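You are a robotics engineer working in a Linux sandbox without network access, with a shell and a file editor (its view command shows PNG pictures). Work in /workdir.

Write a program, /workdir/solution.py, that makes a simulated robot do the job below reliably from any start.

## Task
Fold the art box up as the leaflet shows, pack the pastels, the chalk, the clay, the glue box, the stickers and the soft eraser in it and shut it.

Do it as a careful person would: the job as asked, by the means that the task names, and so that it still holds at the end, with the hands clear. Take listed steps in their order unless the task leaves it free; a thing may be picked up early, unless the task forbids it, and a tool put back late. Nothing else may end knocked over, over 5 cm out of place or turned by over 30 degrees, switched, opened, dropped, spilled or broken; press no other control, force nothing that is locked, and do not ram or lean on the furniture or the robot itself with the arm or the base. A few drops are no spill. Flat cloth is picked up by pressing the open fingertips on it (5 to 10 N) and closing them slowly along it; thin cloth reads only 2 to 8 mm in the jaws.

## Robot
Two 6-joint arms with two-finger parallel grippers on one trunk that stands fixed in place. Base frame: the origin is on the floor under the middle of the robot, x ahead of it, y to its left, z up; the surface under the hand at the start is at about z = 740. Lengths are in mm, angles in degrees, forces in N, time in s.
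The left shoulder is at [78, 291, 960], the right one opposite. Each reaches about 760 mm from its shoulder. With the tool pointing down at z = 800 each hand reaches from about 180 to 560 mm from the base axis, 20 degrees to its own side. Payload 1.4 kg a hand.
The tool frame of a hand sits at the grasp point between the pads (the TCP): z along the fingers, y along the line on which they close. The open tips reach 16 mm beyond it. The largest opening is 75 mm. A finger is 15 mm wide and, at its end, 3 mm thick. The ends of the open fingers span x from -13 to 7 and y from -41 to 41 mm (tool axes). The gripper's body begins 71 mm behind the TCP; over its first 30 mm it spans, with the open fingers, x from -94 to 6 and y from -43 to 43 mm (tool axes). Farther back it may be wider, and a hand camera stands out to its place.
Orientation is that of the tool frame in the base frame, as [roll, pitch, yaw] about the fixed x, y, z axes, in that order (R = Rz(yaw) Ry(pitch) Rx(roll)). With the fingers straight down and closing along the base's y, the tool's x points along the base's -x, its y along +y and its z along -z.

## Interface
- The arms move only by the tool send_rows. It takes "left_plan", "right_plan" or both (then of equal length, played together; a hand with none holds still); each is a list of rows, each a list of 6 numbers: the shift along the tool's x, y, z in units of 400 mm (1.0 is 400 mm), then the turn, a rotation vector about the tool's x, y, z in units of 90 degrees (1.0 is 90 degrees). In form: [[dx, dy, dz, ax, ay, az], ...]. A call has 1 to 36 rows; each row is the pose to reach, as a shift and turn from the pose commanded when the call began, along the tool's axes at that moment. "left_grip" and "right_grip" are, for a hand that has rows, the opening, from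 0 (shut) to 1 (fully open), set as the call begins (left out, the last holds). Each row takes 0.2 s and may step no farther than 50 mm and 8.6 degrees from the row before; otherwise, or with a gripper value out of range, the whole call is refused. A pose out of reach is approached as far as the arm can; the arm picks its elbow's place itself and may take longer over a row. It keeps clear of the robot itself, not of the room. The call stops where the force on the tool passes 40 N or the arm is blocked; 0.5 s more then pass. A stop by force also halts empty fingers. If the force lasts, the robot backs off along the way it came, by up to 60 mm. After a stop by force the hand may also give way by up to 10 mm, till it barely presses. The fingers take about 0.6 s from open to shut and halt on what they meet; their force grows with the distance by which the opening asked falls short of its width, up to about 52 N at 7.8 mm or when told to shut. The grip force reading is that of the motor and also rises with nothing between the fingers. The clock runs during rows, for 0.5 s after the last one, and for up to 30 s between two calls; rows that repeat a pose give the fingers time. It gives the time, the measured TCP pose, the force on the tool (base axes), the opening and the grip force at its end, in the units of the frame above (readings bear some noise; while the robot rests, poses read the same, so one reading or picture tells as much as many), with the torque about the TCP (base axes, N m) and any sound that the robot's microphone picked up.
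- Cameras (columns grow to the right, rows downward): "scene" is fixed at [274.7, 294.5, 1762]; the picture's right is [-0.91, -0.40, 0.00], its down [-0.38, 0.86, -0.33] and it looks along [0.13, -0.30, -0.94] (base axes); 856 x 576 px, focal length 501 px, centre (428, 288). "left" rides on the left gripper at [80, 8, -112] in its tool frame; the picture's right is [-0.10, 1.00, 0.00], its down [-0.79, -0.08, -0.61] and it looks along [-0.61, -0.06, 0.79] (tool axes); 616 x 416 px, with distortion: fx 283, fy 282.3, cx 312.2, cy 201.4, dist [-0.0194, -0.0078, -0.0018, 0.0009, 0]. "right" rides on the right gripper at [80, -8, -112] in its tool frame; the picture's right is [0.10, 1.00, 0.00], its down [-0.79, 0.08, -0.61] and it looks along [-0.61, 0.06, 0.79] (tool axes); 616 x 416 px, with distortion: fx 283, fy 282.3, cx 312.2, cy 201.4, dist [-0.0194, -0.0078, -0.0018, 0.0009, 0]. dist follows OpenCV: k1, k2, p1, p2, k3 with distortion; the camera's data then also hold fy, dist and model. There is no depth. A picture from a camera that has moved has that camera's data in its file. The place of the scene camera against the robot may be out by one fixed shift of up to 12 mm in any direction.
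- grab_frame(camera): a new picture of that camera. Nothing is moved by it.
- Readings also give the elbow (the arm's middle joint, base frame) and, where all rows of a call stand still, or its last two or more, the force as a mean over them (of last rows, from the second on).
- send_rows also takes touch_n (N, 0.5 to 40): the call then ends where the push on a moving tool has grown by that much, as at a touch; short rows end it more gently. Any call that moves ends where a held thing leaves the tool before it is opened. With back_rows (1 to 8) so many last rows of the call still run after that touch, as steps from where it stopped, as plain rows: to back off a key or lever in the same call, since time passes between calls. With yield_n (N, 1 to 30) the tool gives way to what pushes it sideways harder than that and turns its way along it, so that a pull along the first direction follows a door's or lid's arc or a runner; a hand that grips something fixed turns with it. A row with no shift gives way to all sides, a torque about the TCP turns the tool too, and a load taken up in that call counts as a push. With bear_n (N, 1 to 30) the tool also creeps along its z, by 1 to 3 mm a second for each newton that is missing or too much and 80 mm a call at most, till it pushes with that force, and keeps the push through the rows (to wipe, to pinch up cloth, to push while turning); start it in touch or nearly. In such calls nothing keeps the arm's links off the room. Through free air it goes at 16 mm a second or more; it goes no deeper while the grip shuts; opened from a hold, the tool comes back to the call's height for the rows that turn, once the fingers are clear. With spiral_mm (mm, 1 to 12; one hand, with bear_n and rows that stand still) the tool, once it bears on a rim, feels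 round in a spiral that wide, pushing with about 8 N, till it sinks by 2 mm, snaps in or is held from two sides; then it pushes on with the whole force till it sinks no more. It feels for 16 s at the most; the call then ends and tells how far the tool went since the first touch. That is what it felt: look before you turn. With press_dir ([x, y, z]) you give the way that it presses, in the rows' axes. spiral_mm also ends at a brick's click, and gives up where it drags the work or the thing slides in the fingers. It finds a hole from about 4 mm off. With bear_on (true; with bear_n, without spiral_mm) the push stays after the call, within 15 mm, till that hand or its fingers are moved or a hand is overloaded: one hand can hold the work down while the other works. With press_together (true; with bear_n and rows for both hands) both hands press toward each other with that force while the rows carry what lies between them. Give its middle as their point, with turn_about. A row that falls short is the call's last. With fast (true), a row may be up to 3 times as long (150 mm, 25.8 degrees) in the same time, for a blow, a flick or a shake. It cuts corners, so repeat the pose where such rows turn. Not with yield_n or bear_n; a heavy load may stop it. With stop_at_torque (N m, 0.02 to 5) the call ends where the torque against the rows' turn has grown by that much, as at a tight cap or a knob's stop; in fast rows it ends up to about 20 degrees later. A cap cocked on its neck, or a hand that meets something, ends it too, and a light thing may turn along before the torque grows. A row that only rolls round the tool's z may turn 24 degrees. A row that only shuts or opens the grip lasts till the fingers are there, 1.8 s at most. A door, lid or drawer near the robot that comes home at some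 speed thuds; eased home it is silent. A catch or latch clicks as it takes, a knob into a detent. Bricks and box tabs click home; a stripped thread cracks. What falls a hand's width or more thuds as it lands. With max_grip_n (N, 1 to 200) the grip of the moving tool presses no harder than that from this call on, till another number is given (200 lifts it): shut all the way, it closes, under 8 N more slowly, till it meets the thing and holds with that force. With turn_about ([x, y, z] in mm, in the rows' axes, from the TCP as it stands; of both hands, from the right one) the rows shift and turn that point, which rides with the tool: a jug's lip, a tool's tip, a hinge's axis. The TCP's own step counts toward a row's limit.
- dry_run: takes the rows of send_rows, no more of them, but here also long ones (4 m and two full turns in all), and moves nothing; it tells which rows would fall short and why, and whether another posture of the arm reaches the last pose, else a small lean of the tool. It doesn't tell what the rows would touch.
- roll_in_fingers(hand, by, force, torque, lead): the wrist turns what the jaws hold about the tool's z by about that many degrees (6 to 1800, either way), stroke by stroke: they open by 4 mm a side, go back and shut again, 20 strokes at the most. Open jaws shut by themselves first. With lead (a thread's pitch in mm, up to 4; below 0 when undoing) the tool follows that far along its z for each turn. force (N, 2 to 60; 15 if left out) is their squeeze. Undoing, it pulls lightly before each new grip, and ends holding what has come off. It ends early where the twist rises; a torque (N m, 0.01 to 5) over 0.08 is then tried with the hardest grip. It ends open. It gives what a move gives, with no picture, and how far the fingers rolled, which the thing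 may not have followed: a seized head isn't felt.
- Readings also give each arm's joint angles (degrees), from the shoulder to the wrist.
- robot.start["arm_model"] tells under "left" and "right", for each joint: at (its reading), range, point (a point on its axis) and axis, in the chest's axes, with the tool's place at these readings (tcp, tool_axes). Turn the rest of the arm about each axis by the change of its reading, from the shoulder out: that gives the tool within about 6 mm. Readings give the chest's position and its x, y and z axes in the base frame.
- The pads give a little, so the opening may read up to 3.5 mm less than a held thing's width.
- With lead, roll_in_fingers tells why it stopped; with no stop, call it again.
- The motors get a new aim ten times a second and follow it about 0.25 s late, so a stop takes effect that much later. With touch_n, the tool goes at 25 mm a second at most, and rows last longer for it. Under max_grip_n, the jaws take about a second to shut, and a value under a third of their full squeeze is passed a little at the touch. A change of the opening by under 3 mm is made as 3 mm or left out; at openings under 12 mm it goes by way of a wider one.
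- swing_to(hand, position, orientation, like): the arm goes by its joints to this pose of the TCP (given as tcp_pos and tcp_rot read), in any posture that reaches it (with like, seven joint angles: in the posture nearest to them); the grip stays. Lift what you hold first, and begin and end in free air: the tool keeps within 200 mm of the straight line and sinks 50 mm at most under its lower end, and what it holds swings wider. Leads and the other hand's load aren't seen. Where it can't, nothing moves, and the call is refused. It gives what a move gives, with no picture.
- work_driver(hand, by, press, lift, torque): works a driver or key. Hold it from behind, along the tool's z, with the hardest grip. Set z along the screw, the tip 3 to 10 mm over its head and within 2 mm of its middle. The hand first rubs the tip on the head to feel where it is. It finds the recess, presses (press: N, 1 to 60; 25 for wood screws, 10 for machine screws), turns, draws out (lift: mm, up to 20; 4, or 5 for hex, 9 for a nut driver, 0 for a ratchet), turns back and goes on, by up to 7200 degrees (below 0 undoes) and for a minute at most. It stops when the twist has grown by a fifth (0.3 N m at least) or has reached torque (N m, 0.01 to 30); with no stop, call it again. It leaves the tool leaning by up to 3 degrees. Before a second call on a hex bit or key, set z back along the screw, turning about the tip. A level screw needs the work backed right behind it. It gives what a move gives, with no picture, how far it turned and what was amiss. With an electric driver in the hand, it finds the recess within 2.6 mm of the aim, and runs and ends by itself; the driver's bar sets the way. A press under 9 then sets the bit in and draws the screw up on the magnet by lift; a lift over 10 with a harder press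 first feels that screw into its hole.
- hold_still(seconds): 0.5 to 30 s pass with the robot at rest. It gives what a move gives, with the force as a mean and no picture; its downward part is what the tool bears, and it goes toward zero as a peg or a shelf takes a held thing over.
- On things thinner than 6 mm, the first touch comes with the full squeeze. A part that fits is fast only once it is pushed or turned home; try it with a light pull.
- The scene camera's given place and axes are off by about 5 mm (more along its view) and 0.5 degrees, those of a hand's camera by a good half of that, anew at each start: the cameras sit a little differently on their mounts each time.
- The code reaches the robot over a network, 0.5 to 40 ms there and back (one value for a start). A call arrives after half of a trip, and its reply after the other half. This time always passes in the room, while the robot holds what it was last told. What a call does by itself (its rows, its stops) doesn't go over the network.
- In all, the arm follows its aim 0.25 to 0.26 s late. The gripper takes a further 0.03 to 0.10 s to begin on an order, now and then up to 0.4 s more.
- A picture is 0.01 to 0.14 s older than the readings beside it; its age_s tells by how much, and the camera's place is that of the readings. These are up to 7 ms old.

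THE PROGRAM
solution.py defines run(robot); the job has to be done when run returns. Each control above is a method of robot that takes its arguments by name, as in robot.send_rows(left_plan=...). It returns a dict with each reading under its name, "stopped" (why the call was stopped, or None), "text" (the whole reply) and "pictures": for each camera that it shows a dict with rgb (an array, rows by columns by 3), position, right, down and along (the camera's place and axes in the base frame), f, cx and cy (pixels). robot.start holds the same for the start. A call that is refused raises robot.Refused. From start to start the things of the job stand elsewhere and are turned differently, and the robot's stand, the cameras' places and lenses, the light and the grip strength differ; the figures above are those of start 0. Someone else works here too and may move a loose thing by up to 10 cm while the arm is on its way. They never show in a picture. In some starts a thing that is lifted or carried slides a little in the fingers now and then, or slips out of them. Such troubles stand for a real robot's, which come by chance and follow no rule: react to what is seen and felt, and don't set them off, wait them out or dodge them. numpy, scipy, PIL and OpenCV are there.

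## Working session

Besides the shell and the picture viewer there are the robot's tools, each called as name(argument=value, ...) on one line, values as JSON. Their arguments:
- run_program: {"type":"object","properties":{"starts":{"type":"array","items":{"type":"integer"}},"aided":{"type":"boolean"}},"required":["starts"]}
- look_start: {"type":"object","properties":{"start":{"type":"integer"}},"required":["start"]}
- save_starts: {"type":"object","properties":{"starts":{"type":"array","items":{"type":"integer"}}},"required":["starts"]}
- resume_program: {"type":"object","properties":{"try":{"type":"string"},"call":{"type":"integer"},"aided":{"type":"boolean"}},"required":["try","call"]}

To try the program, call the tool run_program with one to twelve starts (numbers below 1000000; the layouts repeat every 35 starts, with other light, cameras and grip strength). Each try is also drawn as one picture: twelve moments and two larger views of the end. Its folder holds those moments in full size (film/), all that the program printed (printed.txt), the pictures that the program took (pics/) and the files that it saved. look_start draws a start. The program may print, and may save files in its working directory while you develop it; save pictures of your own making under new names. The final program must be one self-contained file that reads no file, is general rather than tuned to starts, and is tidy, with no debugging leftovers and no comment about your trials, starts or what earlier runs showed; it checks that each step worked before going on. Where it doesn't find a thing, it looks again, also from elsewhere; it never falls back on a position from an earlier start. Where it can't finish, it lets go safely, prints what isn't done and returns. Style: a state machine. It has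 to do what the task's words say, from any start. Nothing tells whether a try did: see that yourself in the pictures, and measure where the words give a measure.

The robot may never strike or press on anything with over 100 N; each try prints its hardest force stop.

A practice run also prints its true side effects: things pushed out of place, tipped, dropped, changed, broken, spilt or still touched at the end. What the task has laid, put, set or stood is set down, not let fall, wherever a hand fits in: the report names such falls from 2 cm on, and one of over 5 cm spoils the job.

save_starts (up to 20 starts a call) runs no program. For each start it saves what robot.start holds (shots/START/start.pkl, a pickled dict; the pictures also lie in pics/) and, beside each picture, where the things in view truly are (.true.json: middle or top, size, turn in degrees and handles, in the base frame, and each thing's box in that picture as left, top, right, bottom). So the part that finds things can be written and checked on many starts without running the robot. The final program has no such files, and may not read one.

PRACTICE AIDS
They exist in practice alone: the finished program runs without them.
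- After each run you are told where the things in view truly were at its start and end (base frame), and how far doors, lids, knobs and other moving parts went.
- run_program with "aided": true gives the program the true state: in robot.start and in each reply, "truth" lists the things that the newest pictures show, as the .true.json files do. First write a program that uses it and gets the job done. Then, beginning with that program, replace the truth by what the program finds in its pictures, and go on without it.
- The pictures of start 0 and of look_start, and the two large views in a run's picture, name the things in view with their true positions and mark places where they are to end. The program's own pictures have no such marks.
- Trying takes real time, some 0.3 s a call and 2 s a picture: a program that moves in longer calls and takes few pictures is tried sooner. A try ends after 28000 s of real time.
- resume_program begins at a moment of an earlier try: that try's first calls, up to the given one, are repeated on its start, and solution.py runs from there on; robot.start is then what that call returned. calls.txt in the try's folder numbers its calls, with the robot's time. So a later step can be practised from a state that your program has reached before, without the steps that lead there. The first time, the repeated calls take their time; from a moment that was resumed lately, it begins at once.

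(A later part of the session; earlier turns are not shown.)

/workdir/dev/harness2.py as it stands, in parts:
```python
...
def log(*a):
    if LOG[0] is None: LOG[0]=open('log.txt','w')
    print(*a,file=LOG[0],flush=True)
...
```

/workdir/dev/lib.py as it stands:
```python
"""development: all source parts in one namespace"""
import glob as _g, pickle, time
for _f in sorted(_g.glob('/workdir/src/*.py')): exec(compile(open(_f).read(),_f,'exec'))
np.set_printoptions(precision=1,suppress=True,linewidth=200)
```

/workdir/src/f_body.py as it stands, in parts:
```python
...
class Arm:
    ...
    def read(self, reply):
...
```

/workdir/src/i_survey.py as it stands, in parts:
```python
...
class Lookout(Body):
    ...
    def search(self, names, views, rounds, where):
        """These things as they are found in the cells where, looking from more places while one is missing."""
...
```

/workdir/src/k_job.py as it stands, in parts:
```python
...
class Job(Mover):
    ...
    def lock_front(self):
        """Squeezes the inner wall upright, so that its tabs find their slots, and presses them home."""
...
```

View /tmp/v2.png

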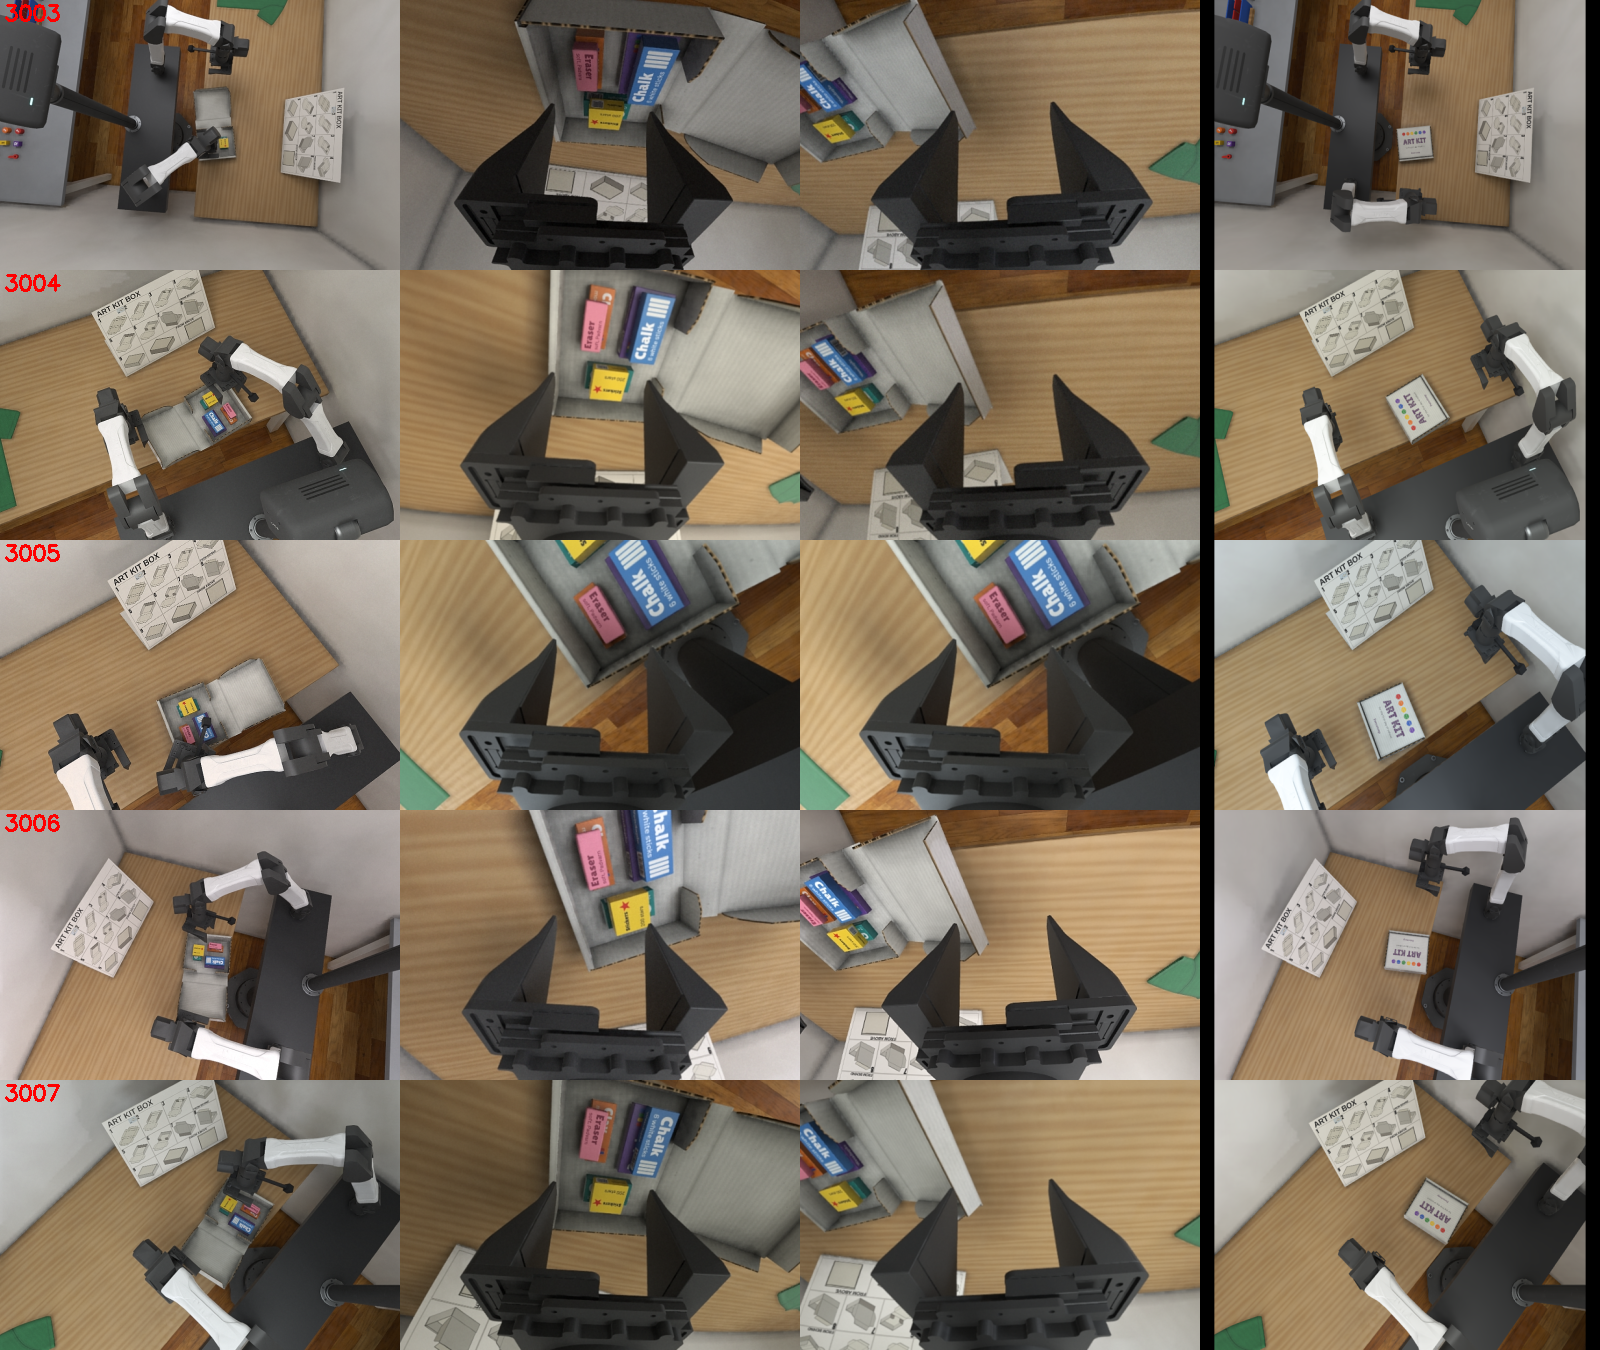

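View /tmp/v3.png

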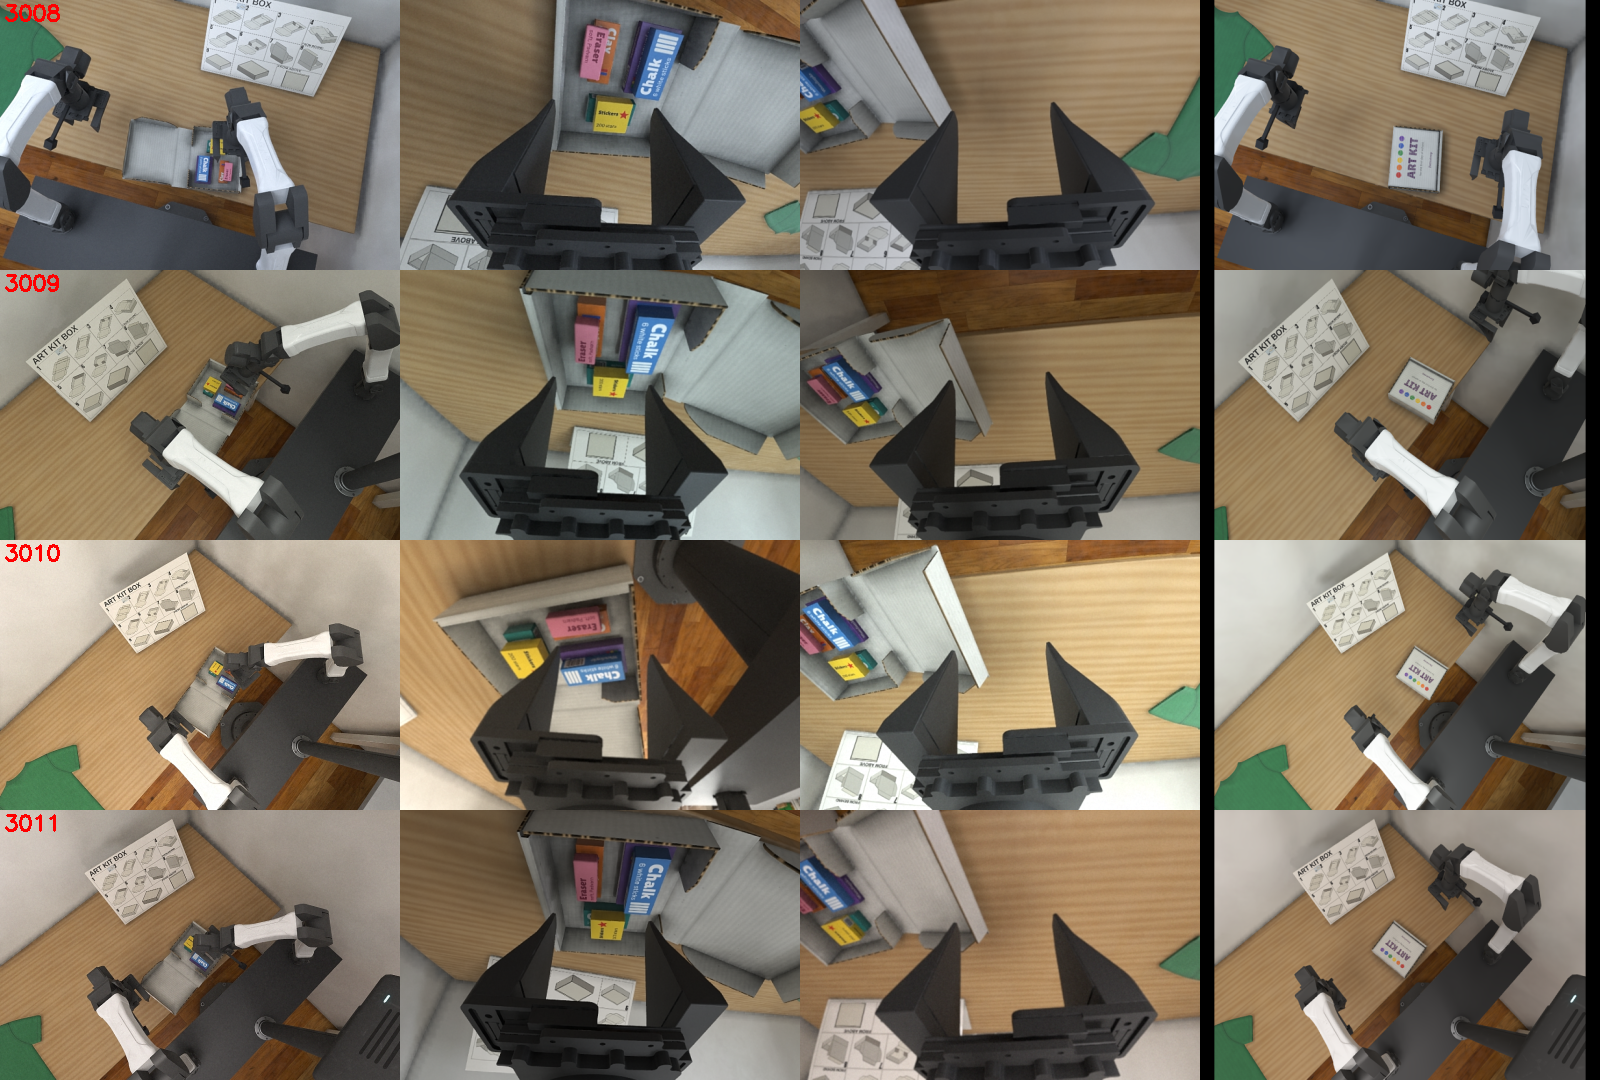

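```bash
cd /workdir; cat dev/g.sh; for d in runs/087_*; do echo == $d; sed -n '/== lock_front/,/== back_ears/p' $d/log.txt | cut -c1-260 | head -14; done 2>&1 | head -90
```

```text
# g.sh RUN START: the log without noise
grep -v -E '^( {4,}[^ >]|  File|Traceback|lib.Trouble)' /workdir/runs/$1_start$2/log.txt | grep -v -E "^   >> \['stops so far: [0-9]+, the hardest at [0-9]+ N'\]" | sed -e "s/; the commanded pose is now the measured one//" -e "s/ (the readings are from after the stop)//" | cut -c1-${3:-200}
== runs/087_start2418
== lock_front at call 222, 437 s, cpu 0.1
   >> ['heard: click, click']
  slid: r tip [ -0.5 -84.4   8.7] err [-0.5 -1.2 -8.3] [-0.7 -0.1  0.2] F [-0.  -0.4  8.5] w 9.2
  pressed: r tip [ -0.6 -85.1  53.1] err [-0.6 -1.7 -1.9] [-0.7 -0.1  0.2] F [-0.1  0.2 25.8] w 0.0
== back_ears at call 230, 452 s, cpu 0.1
== runs/087_start2428
== lock_front at call 175, 353 s, cpu 0.1
   >> ['heard: click, click']
  slid: r tip [ -0.9 -85.   11.4] err [-0.9 -1.8 -5.6] [-0.2 -0.1  0.2] F [-1.9  0.1 12.3] w 9.5
  pressed: r tip [  0.7 -86.4  55.6] err [ 0.7 -2.4  0.6] [-0.4 -0.3  0. ] F [-0.2 -0.5 28.1] w 0.0
== back_ears at call 183, 368 s, cpu 0.1
== runs/087_start2432
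== lock_front at call 212, 420 s, cpu 0.1
   >> ['heard: click, click']
  slid: r tip [ -0.5 -84.2  12.5] err [-0.5 -1.  -4.5] [-0.2  0.   0.3] F [-0.1 -0.8  9.4] w 9.5
  pressed: r tip [ -0.3 -85.2  53.1] err [-0.3 -2.  -1.9] [-0.5 -0.3  0.2] F [ 0.2  0.7 25.6] w 0.0
== back_ears at call 220, 435 s, cpu 0.1
== runs/087_start2433
== lock_front at call 205, 406 s, cpu 0.1
  slid: r tip [  0.5 -82.9  13.2] err [ 0.5  0.3 -3.8] [-0.2 -0.5  0. ] F [-0.6  0.3 11.2] w 9.2
   >> ['heard: click, click']
  pressed: r tip [  0.2 -84.2  51.9] err [ 0.2 -2.3 -3.1] [-0.7 -0.4  0.1] F [ 0.1 -0.5 25.1] w 0.0
== back_ears at call 213, 422 s, cpu 0.1
== runs/087_start2435
== lock_front at call 211, 409 s, cpu 0.1
  slid: r tip [ -0.2 -83.2   9. ] err [-0.2 -0.  -8. ] [-0.3 -0.4  0.1] F [ 0.4 -0.1  6.5] w 9.2
   >> ['heard: click, click']
  pressed: r tip [ -0.3 -82.9  51.3] err [-0.3 -0.7 -3.7] [-0.5 -0.2  0.1] F [ 0.8 -0.1 23.9] w 0.0
== back_ears at call 219, 423 s, cpu 0.1
== runs/087_start2437
== lock_front at call 219, 432 s, cpu 0.1
   >> ['heard: click, click']
  slid: r tip [ -0.4 -83.7  10. ] err [-0.4 -0.5 -7. ] [-0.1 -0.2 -0. ] F [-1.1  0.8  8.2] w 9.6
  pressed: r tip [  0.2 -84.3  53.5] err [ 0.2 -1.6 -1.5] [-0.6 -0.1  0.1] F [ 0.8  0.1 24.8] w 0.0
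== back_ears at call 227, 447 s, cpu 0.1
== runs/087_start2438
== lock_front at call 206, 402 s, cpu 0.1
   >> ['heard: click, click']
  slid: r tip [ -1.4 -84.   11.5] err [-1.4 -0.8 -5.5] [-0.5  0.3 -0.1] F [ 0.4 -0.4 10.3] w 9.1
  pressed: r tip [ -1.  -85.   52.7] err [-1.  -2.  -2.3] [-0.6 -0.   0.2] F [-0.1  0.5 26. ] w 0.0
== back_ears at call 214, 417 s, cpu 0.1
== runs/087_start2442
== lock_front at call 186, 371 s, cpu 0.1
  slid: r tip [  1.3 -83.6   8.7] err [ 1.3 -0.4 -8.3] [-0.5 -0.6  0.1] F [-0.1  0.1  8.7] w 9.4
   >> ['heard: click, click']
  pressed: r tip [  0.9 -84.6  51.1] err [ 0.9 -2.  -3.9] [-0.7 -0.3  0.1] F [-0.4  1.  24.2] w 0.0
== back_ears at call 194, 386 s, cpu 0.1
== runs/087_start2443
== lock_front at call 206, 404 s, cpu 0.1
  slid: r tip [ -0.7 -85.3  15.1] err [-0.7 -2.1 -1.9] [-0.5 -0.3  0.3] F [-0.4 -1.1 11.8] w 9.4
   >> ['heard: click, click']
  pressed: r tip [ -0.1 -85.7  52.5] err [-0.1 -1.5 -2.5] [-0.5 -0.3  0.2] F [-0.3 -0.4 24.2] w 0.0
== back_ears at call 214, 419 s, cpu 0.1
== runs/087_start2444
== lock_front at call 175, 348 s, cpu 0.1
  slid: r tip [ -1.9 -83.8  14.2] err [-1.9 -0.6 -2.8] [-0.3 -0.  -0.3] F [ 0.3  0.8 11.9] w 9.6
   >> ['heard: click, click']
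  pressed: r tip [ -0.1 -84.2  50.8] err [-0.1 -1.4 -4.2] [-0.7 -0.2  0. ] F [ 0.1 -0.1 24.1] w 0.0
== back_ears at call 183, 363 s, cpu 0.1
== runs/087_start2445
== lock_front at call 230, 440 s, cpu 0.1
   >> ['heard: click, click']
  slid: r tip [  0.5 -83.    7. ] err [  0.5   0.2 -10. ] [-0.3 -0.7 -0.1] F [0.3 0.8 8. ] w 9.3
  pressed: r tip [  0.3 -83.1  52.1] err [ 0.3 -1.  -2.9] [-0.4 -0.1 -0.1] F [-0.1  0.1 25.5] w 0.0
== back_ears at call 238, 456 s, cpu 0.1
== runs/087_start2448
== lock_front at call 254, 485 s, cpu 0.1
   >> ['heard: click, click']
  slid: r tip [ -0.8 -82.3  14. ] err [-0.8  0.9 -3. ] [ 0.1 -0.  -0.4] F [-1.6  0.7  9.5] w 9.4
  pressed: r tip [  1.1 -83.2  53.6] err [ 1.1 -2.  -1.4] [-0.3 -0.3 -0.2] F [ 0.5 -0.4 26.3] w 0.0
== back_ears at call 262, 500 s, cpu 0.1
```

```bash
cd /workdir; cat dev/harness2.py; grep -n "def clamp_step" -B3 -A22 src/h_moves.py; grep -n "def roll_paths" -A36 src/h_moves.py
```

```text
"""development only: truth-based look, checkpoints, snapshots"""
from lib import *
import re,glob,os,json,traceback
CAL25={'left':[0.24,0.26,0.29,-0.64,1.06,-2.56],'right':[0.29,-0.18,0.8,-1.46,0.75,2.89]}
LOG=[None]
def log(*a):
    if LOG[0] is None: LOG[0]=open('log.txt','w')
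    print(*a,file=LOG[0],flush=True)
NAME={'art box':'floor','art box left side':'near','art box right side':'far','art box left front ear':'near_front_ear','art box right front ear':'far_front_ear',
'art box left back ear':'near_back_ear','art box right back ear':'far_back_ear','art box front wall':'front','art box wall top':'top','art box inner wall':'inner','art box back wall':'back',
'art box lid':'lid','art box lid flap':'flap','art box left lid wing':'near_wing','art box right lid wing':'far_wing'}
SHORT={n:''.join(w[0] for w in n.split('_')) if '_' in n else n for n in PANELS}
class Count:
    def __init__(s,r,n): s.r=r; s.n=n; s.last=n; s.start=r.start; s.Refused=r.Refused
    def __getattr__(s,k):
        f=getattr(s.r,k)
        def g(**a):
            o=f(**a); s.n+=1
            if k!='grab_frame': s.last=s.n
            return o
        return g
def floor_from(T,prev):
    b=T.get('art box')
    if not b: return prev
    B=on_table(*b['centre'][:2],b['yaw']); P=[((0,0),b['centre'][:2])]
    if b['tilt']>2: return None
    for n,t in T.items():
        k=NAME.get(n)
        if k in('near','far','front','back'): P.append((PANELS[k].hinge,t['pivot'][:2]))
        if k=='lid' and 'art box back wall' in T: P.append(((0,86.6+53.1*cos(T['art box back wall']['now'])),t['pivot'][:2]))
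        if k=='flap' and 'art box back wall' in T and 'art box lid' in T:
            a=T['art box back wall']['now']; P.append(((0,86.6+53.1*cos(a)+163.1*cos(a+T['art box lid']['now'])),t['pivot'][:2]))
    if len(P)<3: return B
    a=np.array([complex(*p[0]) for p in P]); c=np.array([complex(*p[1]) for p in P]); z=np.sum((c-c.mean())*np.conj(a-a.mean())); z/=abs(z); o=c.mean()-z*a.mean()
    return on_table(o.real,o.imag,np.degrees(np.angle(z)))
def mirror_truth(T,m):
    if m==1 or not T: return T or []
    out=[]
    for t in T:
        t=dict(t); t['name']=t['name'].replace('left','@').replace('right','left').replace('@','right')
        for k in ('centre','pivot'):
            if k in t: t[k]=[t[k][0],-t[k][1],t[k][2]]
        if 'yaw' in t: t['yaw']=wrap(180-t['yaw'])
        out.append(t)
    return out
class Dev:
    log=staticmethod(log); mock=False
    def note(s,r):
        super().note(r); s.t=r['time_s']
        extra=[l for l in r.get('text','').split('\n') if l and not re.match(r'(left|right)_[a-z_ ]+: |chest|time_s|head pan|stops so far|(left|right) joints allow',l)]
        if extra: log('   >>',extra)
        return r
    def go(s,paths,openings=(),**k):
        for a,p in paths.items():
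            m=s.margin(a,[x.pose for x in steps(p)],dict(openings).get(a,a.opening),skip=PANELS).min()
            if m<3-6*(a.load is not None): log('  CLOSE',a.side,round(m),app(inv(s.box.floor)@steps(p)[-1].pose,TIP))
        return super().go(paths,openings,**k)
    def play(s,commands,*a,**k):
        super().play(commands,*a,**k)
        for arm in commands:
            g=gap(arm.command,arm.reported)
            if not s.mock and g[0]>15 and not s.touching(arm): log('  OFF',arm.side,g,'call',s.robot.n,arm.q,arm.plain.inverse(arm.command)[0])
    def touching(s,arm): return gap(arm.goal,arm.pose)[0]<12
    def route(s,a,*k):
        r=super().route(a,*k)
        if r[1]<0: log('  route',a.side,round(r[1]))
        if a.load is not None:
            P=a.kin.forward(r[0])[:,:3,3]; d=s.table.depth(P); log('CARRY depth',round(d[0]),round(d.min()),round(d[-1]),'top',round(P[:,2].max()-TABLE))
        return r
    def snap(s,tag,views=None,note=''):
        if s.mock: return
        views=views or [s.see(c) for c in (s.scene,s.left.camera,s.right.camera)]
        seen={t['name']:t for v in views for t in v.raw['truth']}; ims=[]
        for v in views:
            im=np.ascontiguousarray(v.raw['pic']['rgb'][:,:,::-1]); px=visible_edges(s.box,v).pixels if note else np.zeros((0,2))
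            if not v.camera.arm:
                p=app(s.box.floor,[0,50,30]); u=v.project(p); k=v.focal[0]/np.linalg.norm(p-v.pose[:3,3])*1.0
                im=cv2.warpAffine(im,np.array([[1/k,0,308-u[0]/k],[0,1/k,208-u[1]/k]]),(616,416),flags=cv2.INTER_CUBIC); px=(px-u)/k+[308,208]
            for p in px: cv2.circle(im,tuple((p*16).astype(int)),14,(0,0,255),-1,cv2.LINE_AA,4)
            ims.append(im)
        im=np.hstack(ims); cv2.putText(im,f'{s.n} {tag}',(5,25),0,.8,(0,0,255),2); cv2.imwrite(f'snap_{s.n:02d}.png',im)
        ang={NAME[n]:t['now'] for n,t in seen.items() if 'now' in t and n in NAME}; b=seen.get('art box'); Bt=floor_from(seen,None)
        if note: pickle.dump(dict(raw=[v.raw for v in views],before=s.before,box=s.box,cal={c.name:(c.mount,c.wood,c.arm and c.arm.kin.errors) for c in (s.scene,s.left.camera,s.right.camera)}),open(f'snap_{s.n:02d}.pkl','wb'))
        e='' if Bt is None else untwist(inv(s.shift@Bt)@s.box.floor)[[0,1,5]]
        log('SNAP',s.n,tag,note,s.box.floor[:2,3].round(),round(yaw_of(s.box.floor)),'err',e,'tilt',b and b['tilt'],' '.join(f"{SHORT[n]}={v:.0f}"+(f"/{ang[n]:.0f}" if n in ang and abs(ang[n]-v)>2.5 else '' if n in ang else '?') for n,v in s.box.angles.items() if n in tag.split() or abs(ang.get(n,v)-v)>2.5)); s.n+=1
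    def look(s,*a,**k):
        if s.mock: return
        s.before=(s.box,a,k); super().look(*a,**k); s.snap(' '.join(k) or 'look',s.views,f'{borne_out(s.box,s.views):.2f}')
    def inspect(s,arm,*a,**k):
        if s.mock: return s.face_panels(arm,k)
        return super().inspect(arm,*a,**k)
    def hover(s,arm,T,o):
        if s.mock: s.see=lambda c:None
        return super().hover(arm,T,o)
    def notice_moves(s,views): return False if s.mock else super().notice_moves(views)
    def find_again(s,name,views=(),looks=0):
        if s.mock: return looks and s.face_thing(min((s.left,s.right),key=lambda a:gap(a.pose,s.blocks[name].pose)[0]),name)
        super().find_again(name,views,looks)
    def found(s,name,views,b):
        t={t['name']:t for v in views for t in v.raw['truth']}.get(name)
        pickle.dump(dict(raw=[v.raw for v in views],poses=[v.pose for v in views],wood=[v.camera.wood for v in views],name=name,box=s.box,blocks=s.things(name),before=s.blocks.get(name),shift=s.shift),open(f'thing_{s.robot.n:03d}.pkl','wb'))
        if t and b: log('  found',name,b.pose[:3,3],'err',b.pose[:3,3]-app(s.shift,t['centre']),round(wrap(yaw_of(b.pose)-t['yaw'],90 if name=='stickers' else 180)),b.size,'tilt',t.get('tilt'),'views',len(views))
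    def rep(s,tag,a,off=TIP):
        T=a.pose; B=s.box.floor; log(f'  {tag}: {a.side[0]} tip',app(inv(B)@T,off),'err',B[:3,:3].T@(app(T,off)-app(a.goal,off)),np.degrees(B[:3,:3].T@logr(T[:3,:3]@a.goal[:3,:3].T)),'F',B[:3,:3].T@a.force,'w',a.opening)
    def see(s,cam):
        balls=[a.kin.balls(a.q,a.opening) for a in (s.left,s.right)]; balls=[np.concatenate(p) for p in zip(*balls)]
        g=s.robot.grab_frame(camera=cam.name); p=g['pictures'][cam.name]; p=p if s.mirror==1 else reflected(p); v=View(cam,p,balls)
        v.raw=dict(cam=cam.arm.side if cam.arm else 'scene',pic=p,balls=balls,q=v.q,truth=mirror_truth(g.get('truth'),s.mirror),mirror=s.mirror,arms={a.side:(a.q,a.reported,a.command,a.opening) for a in (s.left,s.right)}); return v
    def recover(s):
        if s.mock: raise RuntimeError('recover')
        return super().recover()
    def record(s,views): pickle.dump([v.raw for v in views],open('views.pkl','wb'))
    def survey(s):
        r=super().survey()
        if r!='survey':
            import shots; n=int(os.getcwd().split('start')[-1]); T={t['name']:t for t in mirror_truth(list(shots.truth(n%35).values()),s.mirror)}; b=T['art box']; s.shift=s.box.floor@inv(floor_from(T,None))
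            log('blank',s.box.floor[:2,3],round(yaw_of(s.box.floor),1),'err',s.box.floor[:2,3]-b['centre'][:2],round(wrap(yaw_of(s.box.floor)-b['yaw']),1),'offsets',s.left.kin.errors,s.right.kin.errors)
            log('things',[(k[:4],(*(s.blocks[k].pose[:2,3]-T[k]['centre'][:2]).round().astype(int).tolist(),round(wrap(yaw_of(s.blocks[k].pose)-T[k]['yaw'],90 if k=='stickers' else 180)),s.blocks[k].size[2]) if k in s.blocks and k in T else k in s.blocks) for k in THINGS])
            log('table',s.table.pose[:2,3],round(yaw_of(s.table.pose),1),s.table.walls)
        return r
class DevJob(Dev,Job): pass
View.__getstate__=lambda v:{k:x for k,x in v.__dict__.items() if k not in('blue','hue','card','blank','raw')}
def launch(robot,stop=None,cls=DevJob):
    t=robot.start.get('time_s',0); ck=None; mock=type(robot).__name__=='Mock'
    if t>0:
        best=min(glob.glob('/workdir/runs/*/k2_*.pkl'),key=lambda f:(round(abs(float(f.split('_')[-1][:-4])-t),1),-os.path.getmtime(f)))
        ck=pickle.load(open(best,'rb')); log('resume',best,t)
    if ck is None:
        j=cls(Count(robot,0)); state=getattr(j,'first','survey')
    else:
        j=cls.__new__(cls); j.__dict__.update(visits=Counter(),working='survey',draws=Counter()); j.__dict__.update(ck['d']); j.robot=Count(robot,ck['n']); state=ck['state']
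        if j.table is not None and j.table.clearance.shape!=GRID.shape[:2]: j.table.clearance=np.pad(j.table.clearance,((GRID.shape[0]-len(j.table.clearance),0),(0,0)),'edge')
    j.n=0; j.mock=mock; robot_job[0]=j
    def shout(*a):
        import sys
        e=sys.exc_info()[1]; log('PRINT',*a)
        if e is not None and not isinstance(e,Trouble) and type(e).__name__!='Refused':
            if mock: raise e
            log('PRINT CRASH',traceback.format_exc())
    import lib; lib.print=shout
    try:
        while state and state!=stop:
            t0=time.process_time()
            state=j.step(state) if state in STATES else getattr(j,state)()
            if not mock: pickle.dump(dict(d={k:v for k,v in j.__dict__.items() if k not in('robot','views','see')},n=j.robot.last,state=state),open(f'k2_{state}_{j.t:.2f}.pkl','wb'))
            log(f'== {state} at call {j.robot.last}, {j.t:.0f} s, cpu {time.process_time()-t0:.1f}')
            if j.visits['recover']>MAXREC: break
    except Exception:
        log(''.join(traceback.format_exc().splitlines(True)[3:]))
        if mock: raise
MAXREC=5
robot_job=[None]
def _copy(v):
    o=View.__new__(View); o.__dict__.update(v.__dict__); return o
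View.__copy__=_copy
158-    return [(way, 60)] + [([inner(90, roll, lean, w, 7)], w) for roll, lean, w in ((120, 0, 56), (135, -8, 50), (150, -14, 42))]
159-
160-
161:def clamp_step(depth, lean=0, force=0, y=-83.2):
162-    """The jaws that deep over the doubled front wall, leaning about its top."""
163-    point = (0, 0, TIP[2] - depth)
164-    return Step(tip_at([0, y, 53], Rx(lean) @ FRONT_GRIP, point), (0, 0, -force), point)
165-
166-
167-FOLD_OPENING, FOLD_ENTRY = 44, 45
168-FLAP_GRIPS = [pinch(32, v, slant, camera) for v, slant in ((-50, -40), (0, -20), (0, 0), (0, 20), (50, 40)) for camera in (1, -1)]
169-
170-
171-def course(box, farthest, rest, floor=None):
172-    """The states of the box on its way to the farthest angles, and on to those at which it is let go."""
173-    def toward(first, angles, part):
174-        return first.but(**{name: first.angles[name] * (1 - part) + angle * part for name, angle in angles.items()})
175-
176-    states = [toward(box, farthest, part) for part in np.linspace(0, 1, 13)]
177-    if floor is not None:
178-        states = [state.but(blend(box.floor, floor, min(k / 6, 1))) for k, state in enumerate(states)]
179-    return states + [toward(states[-1], rest, part) for part in np.linspace(0, 1, 6)[1:]]
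180-
181-
182-def let_go_at(farthest):
183-    """Where to let go of a crease: a little before the angle to which it springs back."""
132:def roll_paths(box):
133-    """The inner finger rolls the inner wall over the ears; each path comes with the opening of the jaws.
134-
135-    A wall that has sprung back half rolled is too limp to stand up by that, so the outer finger holds it upright.
136-    """
137-    box = placed(box)
138-
139-    def inner(front, roll, lean, opening, force=0, shift=(0, 0, 0)):
140-        wall, point = box.but(front=front, top=roll / 2, inner=roll / 2)['inner'], (-3, opening / 2 + 1.5, TIP[2])
141-        return Step(tip_at(app(wall, [40, 0, -3]) + shift, Rx(lean) @ FRONT_GRIP, point), wall[:3, 2] * force, point)
142-
143-    def outer(front, height, lean, opening, force=0, shift=(0, 0, 0)):
144-        wall, point = box.but(front=front)['front'], (-3, -opening / 2, TIP[2])
145-        return Step(tip_at(app(wall, [height, 0, -CARD / 2]) + shift, Rx(lean) @ FRONT_GRIP, point), wall[:3, 2] * force, point)
146-
147-    start, rolled = box.angles['front'], max(box.angles['top'] + box.angles['inner'], 0)
148-    raising = [(front, force) for front, force in ((60, 1.5), (75, 2), (90, 3)) if front > start]
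149-    if rolled > 80:
150-        way = [outer(start, 42, 30, 60, shift=shift) for shift in ((0, -18, 65), (0, -16, 2), (0, 0, 0))]
151-        way += [outer(front, 42, 30, 60, force) for front, force in raising]
152-        return [(way, 60)] + [([outer(90, height, 0, w, 3)], w) for height, w in ((38, 42), (28, 35), (21, 28))]
153-    leans = {15: 30, 30: 28, 45: 26, 60: 22, 75: 18, 90: 14, 105: 8}
154-    shifts = (0, -32, 40 + rolled / 4), (0, -30 + rolled / 8, -4 + rolled / 4), (0, 0, 0)
155-    way = [inner(start, rolled, 30, 60, shift=shift) for shift in shifts]
156-    way += [inner(front, rolled, 30, 60, force) for front, force in raising]
157-    way += [inner(90, roll, lean, 60, 7) for roll, lean in leans.items() if roll > rolled]
158-    return [(way, 60)] + [([inner(90, roll, lean, w, 7)], w) for roll, lean, w in ((120, 0, 56), (135, -8, 50), (150, -14, 42))]
159-
160-
161-def clamp_step(depth, lean=0, force=0, y=-83.2):
162-    """The jaws that deep over the doubled front wall, leaning about its top."""
163-    point = (0, 0, TIP[2] - depth)
164-    return Step(tip_at([0, y, 53], Rx(lean) @ FRONT_GRIP, point), (0, 0, -force), point)
165-
166-
167-FOLD_OPENING, FOLD_ENTRY = 44, 45
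168-FLAP_GRIPS = [pinch(32, v, slant, camera) for v, slant in ((-50, -40), (0, -20), (0, 0), (0, 20), (50, 40)) for camera in (1, -1)]
```

```bash
cd /workdir; cat > dev/q40.py <<'E'
import glob,re,pickle,sys
sys.path.insert(0,'/workdir/dev')
import harness2
from lib import *
for d in sorted(glob.glob('/workdir/runs/08[17]_*')+glob.glob('/workdir/runs/07[58]_*')):
    try: L=open(d+'/log.txt').read()
    except: continue
    m=list(re.finditer(r'== lock_front.*?\n(.*?)== (\w+)',L,re.S))
    if not m: continue
    seg=m[-1].group(1); rest=L[m[-1].end():]
    when='slid' if re.search(r'click.*slid',seg,re.S) else 'press' if 'click' in seg else 'none'
    tops=re.findall(r' top=\d+/(\d+)',rest)
    sl=re.search(r'slid.*?err \[(.*?)\].*?F \[(.*?)\] w (\S+)',seg)
    print(d[-13:],when,tops[:3],tops[-1:],sl and sl.groups())
E
python3 dev/q40.py
```

```text
075_start2107 slid ['89', '88', '89'] ['88'] (' 1.  -2.  -9.5', '-0.  0.  8.', '9.5')
075_start2118 press ['81', '80', '80'] ['77'] (' 0.5 -0.  -2.2', '-0.1  0.3 11.8', '9.2')
075_start2120 slid ['82', '82', '82'] ['81'] (' 0.3  1.  -7.5', '-0.8  1.3  8.1', '9.4')
075_start2122 press ['81', '81', '80'] ['78'] ('-1.3  0.3 -8.9', '-0.7  0.3  8.7', '9.4')
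075_start2125 slid ['90', '90', '90'] ['87'] (' 0.5 -0.8 -7.1', '-1.2  0.5  8.9', '9.4')
075_start2126 slid ['83', '83', '82'] ['80'] ('-0.5 -0.8 -2. ', '-0.3  0.3 11. ', '9.2')
075_start2129 press ['81', '80', '81'] ['78'] ('-0.7 -0.2 -9. ', '0.7 0.7 7.6', '9.2')
075_start2130 press ['81', '80', '80'] ['77'] ('  0.3  -1.6 -10.3', '-0.4  0.4  8.8', '9.3')
075_start2131 press ['81', '81', '81'] ['77'] (' 1.4 -0.7 -6. ', ' 0.7  0.6 10. ', '9.2')
075_start2132 slid [] [] ('-0.2 -0.  -3.4', ' 0.1 -0.1 12.2', '9.4')
075_start2133 slid [] [] ('-0.7 -0.4 -4.8', '-0.8  0.  10.4', '9.4')
078_start2206 press ['81', '80', '81'] ['79'] (' 1.5 -1.4 -4.8', '-0.7  0.6  8.4', '9.3')
078_start2209 slid ['82', '81', '82'] ['80'] (' 0.6 -1.3 -8.4', '-0.4  0.9  7.7', '9.5')
078_start2210 slid ['81', '80', '80'] ['79'] (' 0.8  0.1 -7.5', '-0.5  1.2  8.2', '9.2')
078_start2212 slid ['88', '88', '88'] ['88'] (' 0.3 -1.2 -7. ', '1.4 0.7 7.9', '9.4')
078_start2214 slid ['80', '80', '80'] ['78'] (' 0.5 -0.3 -6.9', '-0.7  0.5  9.9', '9.3')
078_start2215 slid [] [] (' 0.7 -0.4 -8.3', '-0.9  1.   7.5', '9.2')
078_start2216 press ['82', '82', '83'] ['80'] ('-0.3  1.4 -2.9', '-0.4  0.1 11.4', '9.3')
078_start2221 slid ['81', '81', '81'] ['78'] (' 0.8 -0.6 -8.8', '0.3 0.8 9.1', '9.4')
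078_start2224 slid [] [] ('-0.2  0.  -2.1', '-0.9  0.4 11. ', '9.2')
078_start2226 slid ['88', '88', '88'] ['87'] ('  3.3  -0.9 -11.2', '-1.5 -0.7  9.5', '9.6')
078_start2244 slid ['91', '91', '91'] ['88'] (' 0.7 -2.9 -9.1', '-0.4  0.5  6.4', '9.3')
078_start2247 slid ['88', '88', '88'] ['88'] (' -0.2  -1.8 -10. ', ' 0.6 -0.9  6.2', '9.4')
081_start2310 slid ['81', '80', '80'] ['79'] ('-0.6 -1.1 -7. ', '-0.4  1.3 10.1', '9.5')
081_start2312 slid ['87'] ['87'] (' 1.4 -0.9 -8.8', '-0.6  0.6  7.1', '9.3')
081_start2313 slid ['90', '90', '90'] ['88'] (' 0.5 -0.1 -8.1', '1.1 0.2 9. ', '9.2')
081_start2316 slid ['82', '82', '82'] ['80'] (' 0.4 -0.6 -6.1', '-0.8 -0.3  9.6', '9.5')
081_start2318 press ['82', '80', '80'] ['80'] (' 1.8 -0.5 -9.4', ' 0.1 -0.1  8.1', '9.4')
081_start2322 slid ['82', '82', '81'] ['81'] (' 0.1  0.2 -7.4', '-0.7 -0.2  9.4', '9.3')
081_start2323 slid ['88', '87', '88'] ['86'] ('-0.3 -0.8 -2. ', ' 0.2 -0.5 13.1', '9.4')
081_start2324 slid ['81', '81', '81'] ['79'] ('-0.8 -1.3 -8.4', '-0.3 -0.6  9.7', '9.5')
081_start2325 slid ['82', '82', '81'] ['80'] ('  0.1  -1.7 -10.8', '-0.7  0.3  5.7', '9.4')
081_start2334 slid [] [] ('-0.7 -0.3  0.1', '-0.9 -0.2 12.9', '9.4')
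081_start2338 press ['35', '35'] ['35'] ('-12.7 -48.9  -0.6', ' 1.7 -5.3 15.7', '3.5')
081_start2344 slid ['80', '80', '80'] ['78'] ('  0.3  -0.5 -10. ', '-0.   0.6  8.2', '9.4')
087_start2418 slid ['83', '82', '82'] ['82'] ('-0.5 -1.2 -8.3', '-0.  -0.4  8.5', '9.2')
087_start2428 slid ['81', '81', '81'] ['80'] ('-0.9 -1.8 -5.6', '-1.9  0.1 12.3', '9.5')
087_start2432 slid ['82', '82', '82'] ['81'] ('-0.5 -1.  -4.5', '-0.1 -0.8  9.4', '9.5')
087_start2433 press ['81', '81', '81'] ['79'] (' 0.5  0.3 -3.8', '-0.6  0.3 11.2', '9.2')
087_start2435 press ['82', '82', '82'] ['79'] ('-0.2 -0.  -8. ', ' 0.4 -0.1  6.5', '9.2')
087_start2437 slid ['82', '81', '80'] ['80'] ('-0.4 -0.5 -7. ', '-1.1  0.8  8.2', '9.6')
087_start2438 slid ['81', '81', '81'] ['79'] ('-1.4 -0.8 -5.5', ' 0.4 -0.4 10.3', '9.1')
087_start2442 press ['81', '80', '81'] ['78'] (' 1.3 -0.4 -8.3', '-0.1  0.1  8.7', '9.4')
087_start2443 press ['81', '81', '81'] ['80'] ('-0.7 -2.1 -1.9', '-0.4 -1.1 11.8', '9.4')
087_start2444 press ['80', '81', '80'] ['78'] ('-1.9 -0.6 -2.8', ' 0.3  0.8 11.9', '9.6')
087_start2445 slid [] [] ('  0.5   0.2 -10. ', '0.3 0.8 8. ', '9.3')
087_start2448 slid ['81', '81', '81'] ['80'] ('-0.8  0.9 -3. ', '-1.6  0.7  9.5', '9.4')
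```

```bash
cd /workdir; sed -n 1,175p src/f_body.py; cat dev/usex.sh; cat dev/x.py | head -40
```

```text
# ---------------------------------------------------------------- moving the arms

class Trouble(Exception):
    """A step cannot be done as things stand."""


class NoWay(Trouble):
    """An arm cannot get where it should; it has run into nothing."""


class Step(namedtuple('Step', 'pose force point', defaults=((0, 0, 0), TIP))):
    """A pose of the tool, and the force with which a point of the tool is to push there."""

    def moved(self, T):
        return Step(T @ self.pose, T[:3, :3] @ np.asarray(self.force, float), self.point)


def steps(path, T=np.eye(4)):
    """A pose, a step or a list of them as a list of steps, moved by T."""
    path = path if isinstance(path, list) else [path]
    return [(step if isinstance(step, Step) else Step(step)).moved(T) for step in path]


class Arm:
    """An arm's readings, and its kinematics both as read (plain) and as calibrated (kin)."""
    adrift = True  # whether the commanded pose is known only roughly
    holding = False  # whether the jaws are shut on something
    load = None  # the thing that it carries

    def __init__(self, side, mirror=1):
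        self.side, self.mirror = side, mirror
        self.plain, self.kin = Kinematics(side), Kinematics(side, 0 * ARM_DOUBT)
        self.name = side if mirror == 1 else {'left': 'right', 'right': 'left'}[side]
        self.camera = Camera(self.name, self)
        self.command = self.goal = None

    def read(self, reply):
        self.q = np.array(reply[self.name + '_joint angles'], float)[JOINTS]
        turn = Rotation.from_euler('xyz', reply[self.name + '_tcp_rot'], degrees=True).as_matrix()
        self.reported = self.reflect(pose(reply[self.name + '_tcp_pos'], turn))
        self.force = np.multiply(reply[self.name + '_wrist_force'], [1, self.mirror, 1])
        self.opening = reply[self.name + '_grip_width']
        if self.command is None:
            self.command = self.goal = self.reported

    def reflect(self, T):
        """Turns a pose as the robot has it into the one that the program has, or back."""
        return T * np.outer([1, self.mirror, 1, 1], [1, self.mirror, 1, 1])

    @property
    def pose(self):
        """Where the tool really is."""
        return self.kin.forward(self.q) @ inv(self.plain.forward(self.q)) @ self.reported

    def solve(self, poses):
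        return self.kin.inverse(poses)

    def trunk_room(self, q):
        centres, radii = self.kin.balls(q, self.opening)
        return clear_of_trunk(centres[..., :-1, :], radii[:-1]).min(-1)

    def posture(self, T):
        """The joint angles for a pose that the arm is about to go to."""
        q, slack = self.solve(T)
        if slack < -2 or self.trunk_room(q) < min(self.trunk_room(self.q) - 1, 0):
            raise NoWay(f'a pose is out of reach of the {self.name} arm')
        return q

    def pushing(self, q, force, point=TIP):
        """The joint angles to command: beyond the wanted ones by as much as the soft joints give under a force."""
        T, points, axes = self.kin.chain(q)
        levers = (T[..., :3, :3] @ np.asarray(point, float) + T[..., :3, 3])[..., None, :] - points
        torques = np.cross(axes, levers / 1000) @ np.asarray(force, float)
        return q + np.degrees(torques / STIFFNESS) + torques * FLEX

    def command_for(self, step):
        return self.plain.forward(self.pushing(self.posture(step.pose), step.force, step.point))


class Body:
    """Both arms, and what they have to keep clear of.

    With mirror = -1 the program sees the robot and the room with left and right swapped.
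    """

    def __init__(self, robot):
        self.robot, self.reply = robot, robot.start
        self.reset(1)

    def reset(self, mirror):
        self.left, self.right, self.scene = Arm('left', mirror), Arm('right', mirror), Camera('scene')
        self.mirror, self.box, self.blocks, self.heard = mirror, None, {}, ''
        self.note(self.reply)

    def note(self, reply):
        self.reply = {name: value for name, value in reply.items() if name != 'pictures'}
        for arm in (self.left, self.right):
            arm.read(reply)
        self.heard += ' '.join(line for line in reply.get('text', '').split('\n') if line.startswith('heard'))
        return reply

    def other(self, arm):
        return self.right if arm is self.left else self.left

    def see(self, camera):
        balls = [arm.kin.balls(arm.q, arm.opening) for arm in (self.left, self.right)]
        picture = self.robot.grab_frame(camera=camera.name)['pictures'][camera.name]
        return View(camera, picture if self.mirror == 1 else reflected(picture), [np.concatenate(part) for part in zip(*balls)])

    def anchor(self, arm, command=None):
        """Commands a pose outright, so that rows count from a known one. The pose must be in free air."""
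        command = arm.command if command is None else command
        T = arm.reflect(command)
        turn = Rotation.from_matrix(T[:3, :3]).as_euler('xyz', degrees=True)
        self.note(self.robot.swing_to(hand=arm.name, position=T[:3, 3].tolist(), orientation=turn.tolist()))
        arm.command, arm.adrift = command, False

    def room(self, arm, q, opening, box=None, other=None, touching=(), skip=()):
        """The least room round the arm in each posture.

        The fingers may meet the panels in touching, and with the floor the table; what is in skip does not count.
        """
        centres, radii = arm.kin.balls(q, opening)
        hand = slice(FINGER_BALLS, len(radii) - 12)
        own = np.linalg.norm(centres[..., hand, None, :] - centres[..., None, -3:, :], axis=-1) - radii[hand, None] - radii[-3:] - 5
        centres, radii = centres[..., :-1, :], radii[:-1]
        if arm.load is not None:
            T = arm.kin.forward(q) @ arm.load.pose
            length, width, height = arm.load.size
            spots = np.array([(x * (length - height) / 2, y * (width - height) / 2, 0)
                              for x in (-1, -0.33, 0.33, 1) for y in (-1, 1)])
            held = spots @ np.swapaxes(T[..., :3, :3], -1, -2) + T[..., None, :3, 3]
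            centres, radii = np.concatenate([centres, held], -2), np.r_[radii, np.full(len(spots), height * 0.6)]
        room = clear_of_trunk(centres, radii + 12)
        if 'partner' not in skip:
            partner = self.other(arm)
            others, other_radii = partner.kin.balls(partner.q if other is None else other, partner.opening)
            squares = (centres ** 2).sum(-1)[..., None] + (others ** 2).sum(-1) - 2 * centres @ others.T
            room = np.minimum(room, (np.sqrt(np.maximum(squares, 0)) - 1.25 * other_radii).min(-1) - 1.25 * radii - 4)
        for name, block in self.blocks.items():
            if name not in skip:
                room = np.minimum(room, block.room(centres, radii))
        if (box or self.box) is not None:
            room = np.minimum(room, (box or self.box).room(centres, radii, skip, touching))
        height = (centres[..., 2] - radii - TABLE)[..., FINGER_BALLS * ('floor' in touching):]
        return np.min([room.min(-1), height.min(-1), own.min((-1, -2))], 0)

    def margin(self, arm, poses, opening, box=None, other=None, touching=PANELS, skip=()):
        """For each pose the least of the joints' slack and the room round the arm; below 0 it will not do."""
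        q, margin = arm.solve(np.asarray(poses))
        reached = margin > 0
        if reached.any():
            room = self.room(arm, q[reached], np.broadcast_to(opening, margin.shape)[reached], box, other, touching, skip)
            margin[reached] = np.minimum(margin[reached], room)
        return margin

    def route(self, arm, goal, opening, skip=0):
        """Postures that lead to the goal through free air, and how well they keep clear; skip rules out the first."""
        first, last = arm.plain.inverse(arm.command)[0], arm.posture(goal)
        levers = np.array([8, 8, 6, 4, 3.5, 2.5])  # about how many mm the hand moves for a degree of each joint
        ends = self.room(arm, np.array([first, last]), opening)
        random, count = np.random.default_rng(skip), 160
        spread = np.linspace(0.2, 1, count)[:, None]

        def raised(q, level):
            moves = random.uniform([0, 0, -60], [130, 80, 130], (count, 3)) * spread ** 0.5
            moves[:5] = np.outer(level, [1, 0, 0])
            T = arm.kin.forward(q)
            inward = unit((arm.kin.base - T[:3, 3]) * [1, 1, 0])
            lifted, slack = arm.solve(np.array([up(pose(max(pull, 0) * inward) @ T @ pose([0, 0, -back]), height) for height, back, pull in moves]))
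            return np.where(slack[:, None] > 0, lifted, q)

        starts, stops = raised(first, np.arange(5) * 40), raised(last, np.arange(5) * 40)
printf "import sys; sys.path.insert(0,'/workdir/dev')\nfrom x import run\n" > /workdir/solution.py
cd /workdir/dev && python3 -c "import x"
from harness2 import *
class X(DevJob):
    def tell(s,tag):
        V=[s.see(c) for c in (s.scene,s.left.camera,s.right.camera)]
        T={NAME[t['name']]:t for v in V for t in v.raw['truth'] if t['name'] in NAME}
        log('  T',tag,{SHORT[k]:round(T[k]['now'],1) for k in ('front','top','inner','near','far','near_front_ear','far_front_ear') if k in T},T['floor']['centre'] if 'floor' in T else '')
        s.rep('    ',s.right); s.snap(tag,V)
    def follow(s,arm,*a,**k):
        super().follow(arm,*a,**k)
        if arm is s.right and s.working in('lock_front','roll_front'): s.tell(s.working)
def run(robot): launch(robot,'back_ears',X)
import harness2; harness2.MAXREC=1
```

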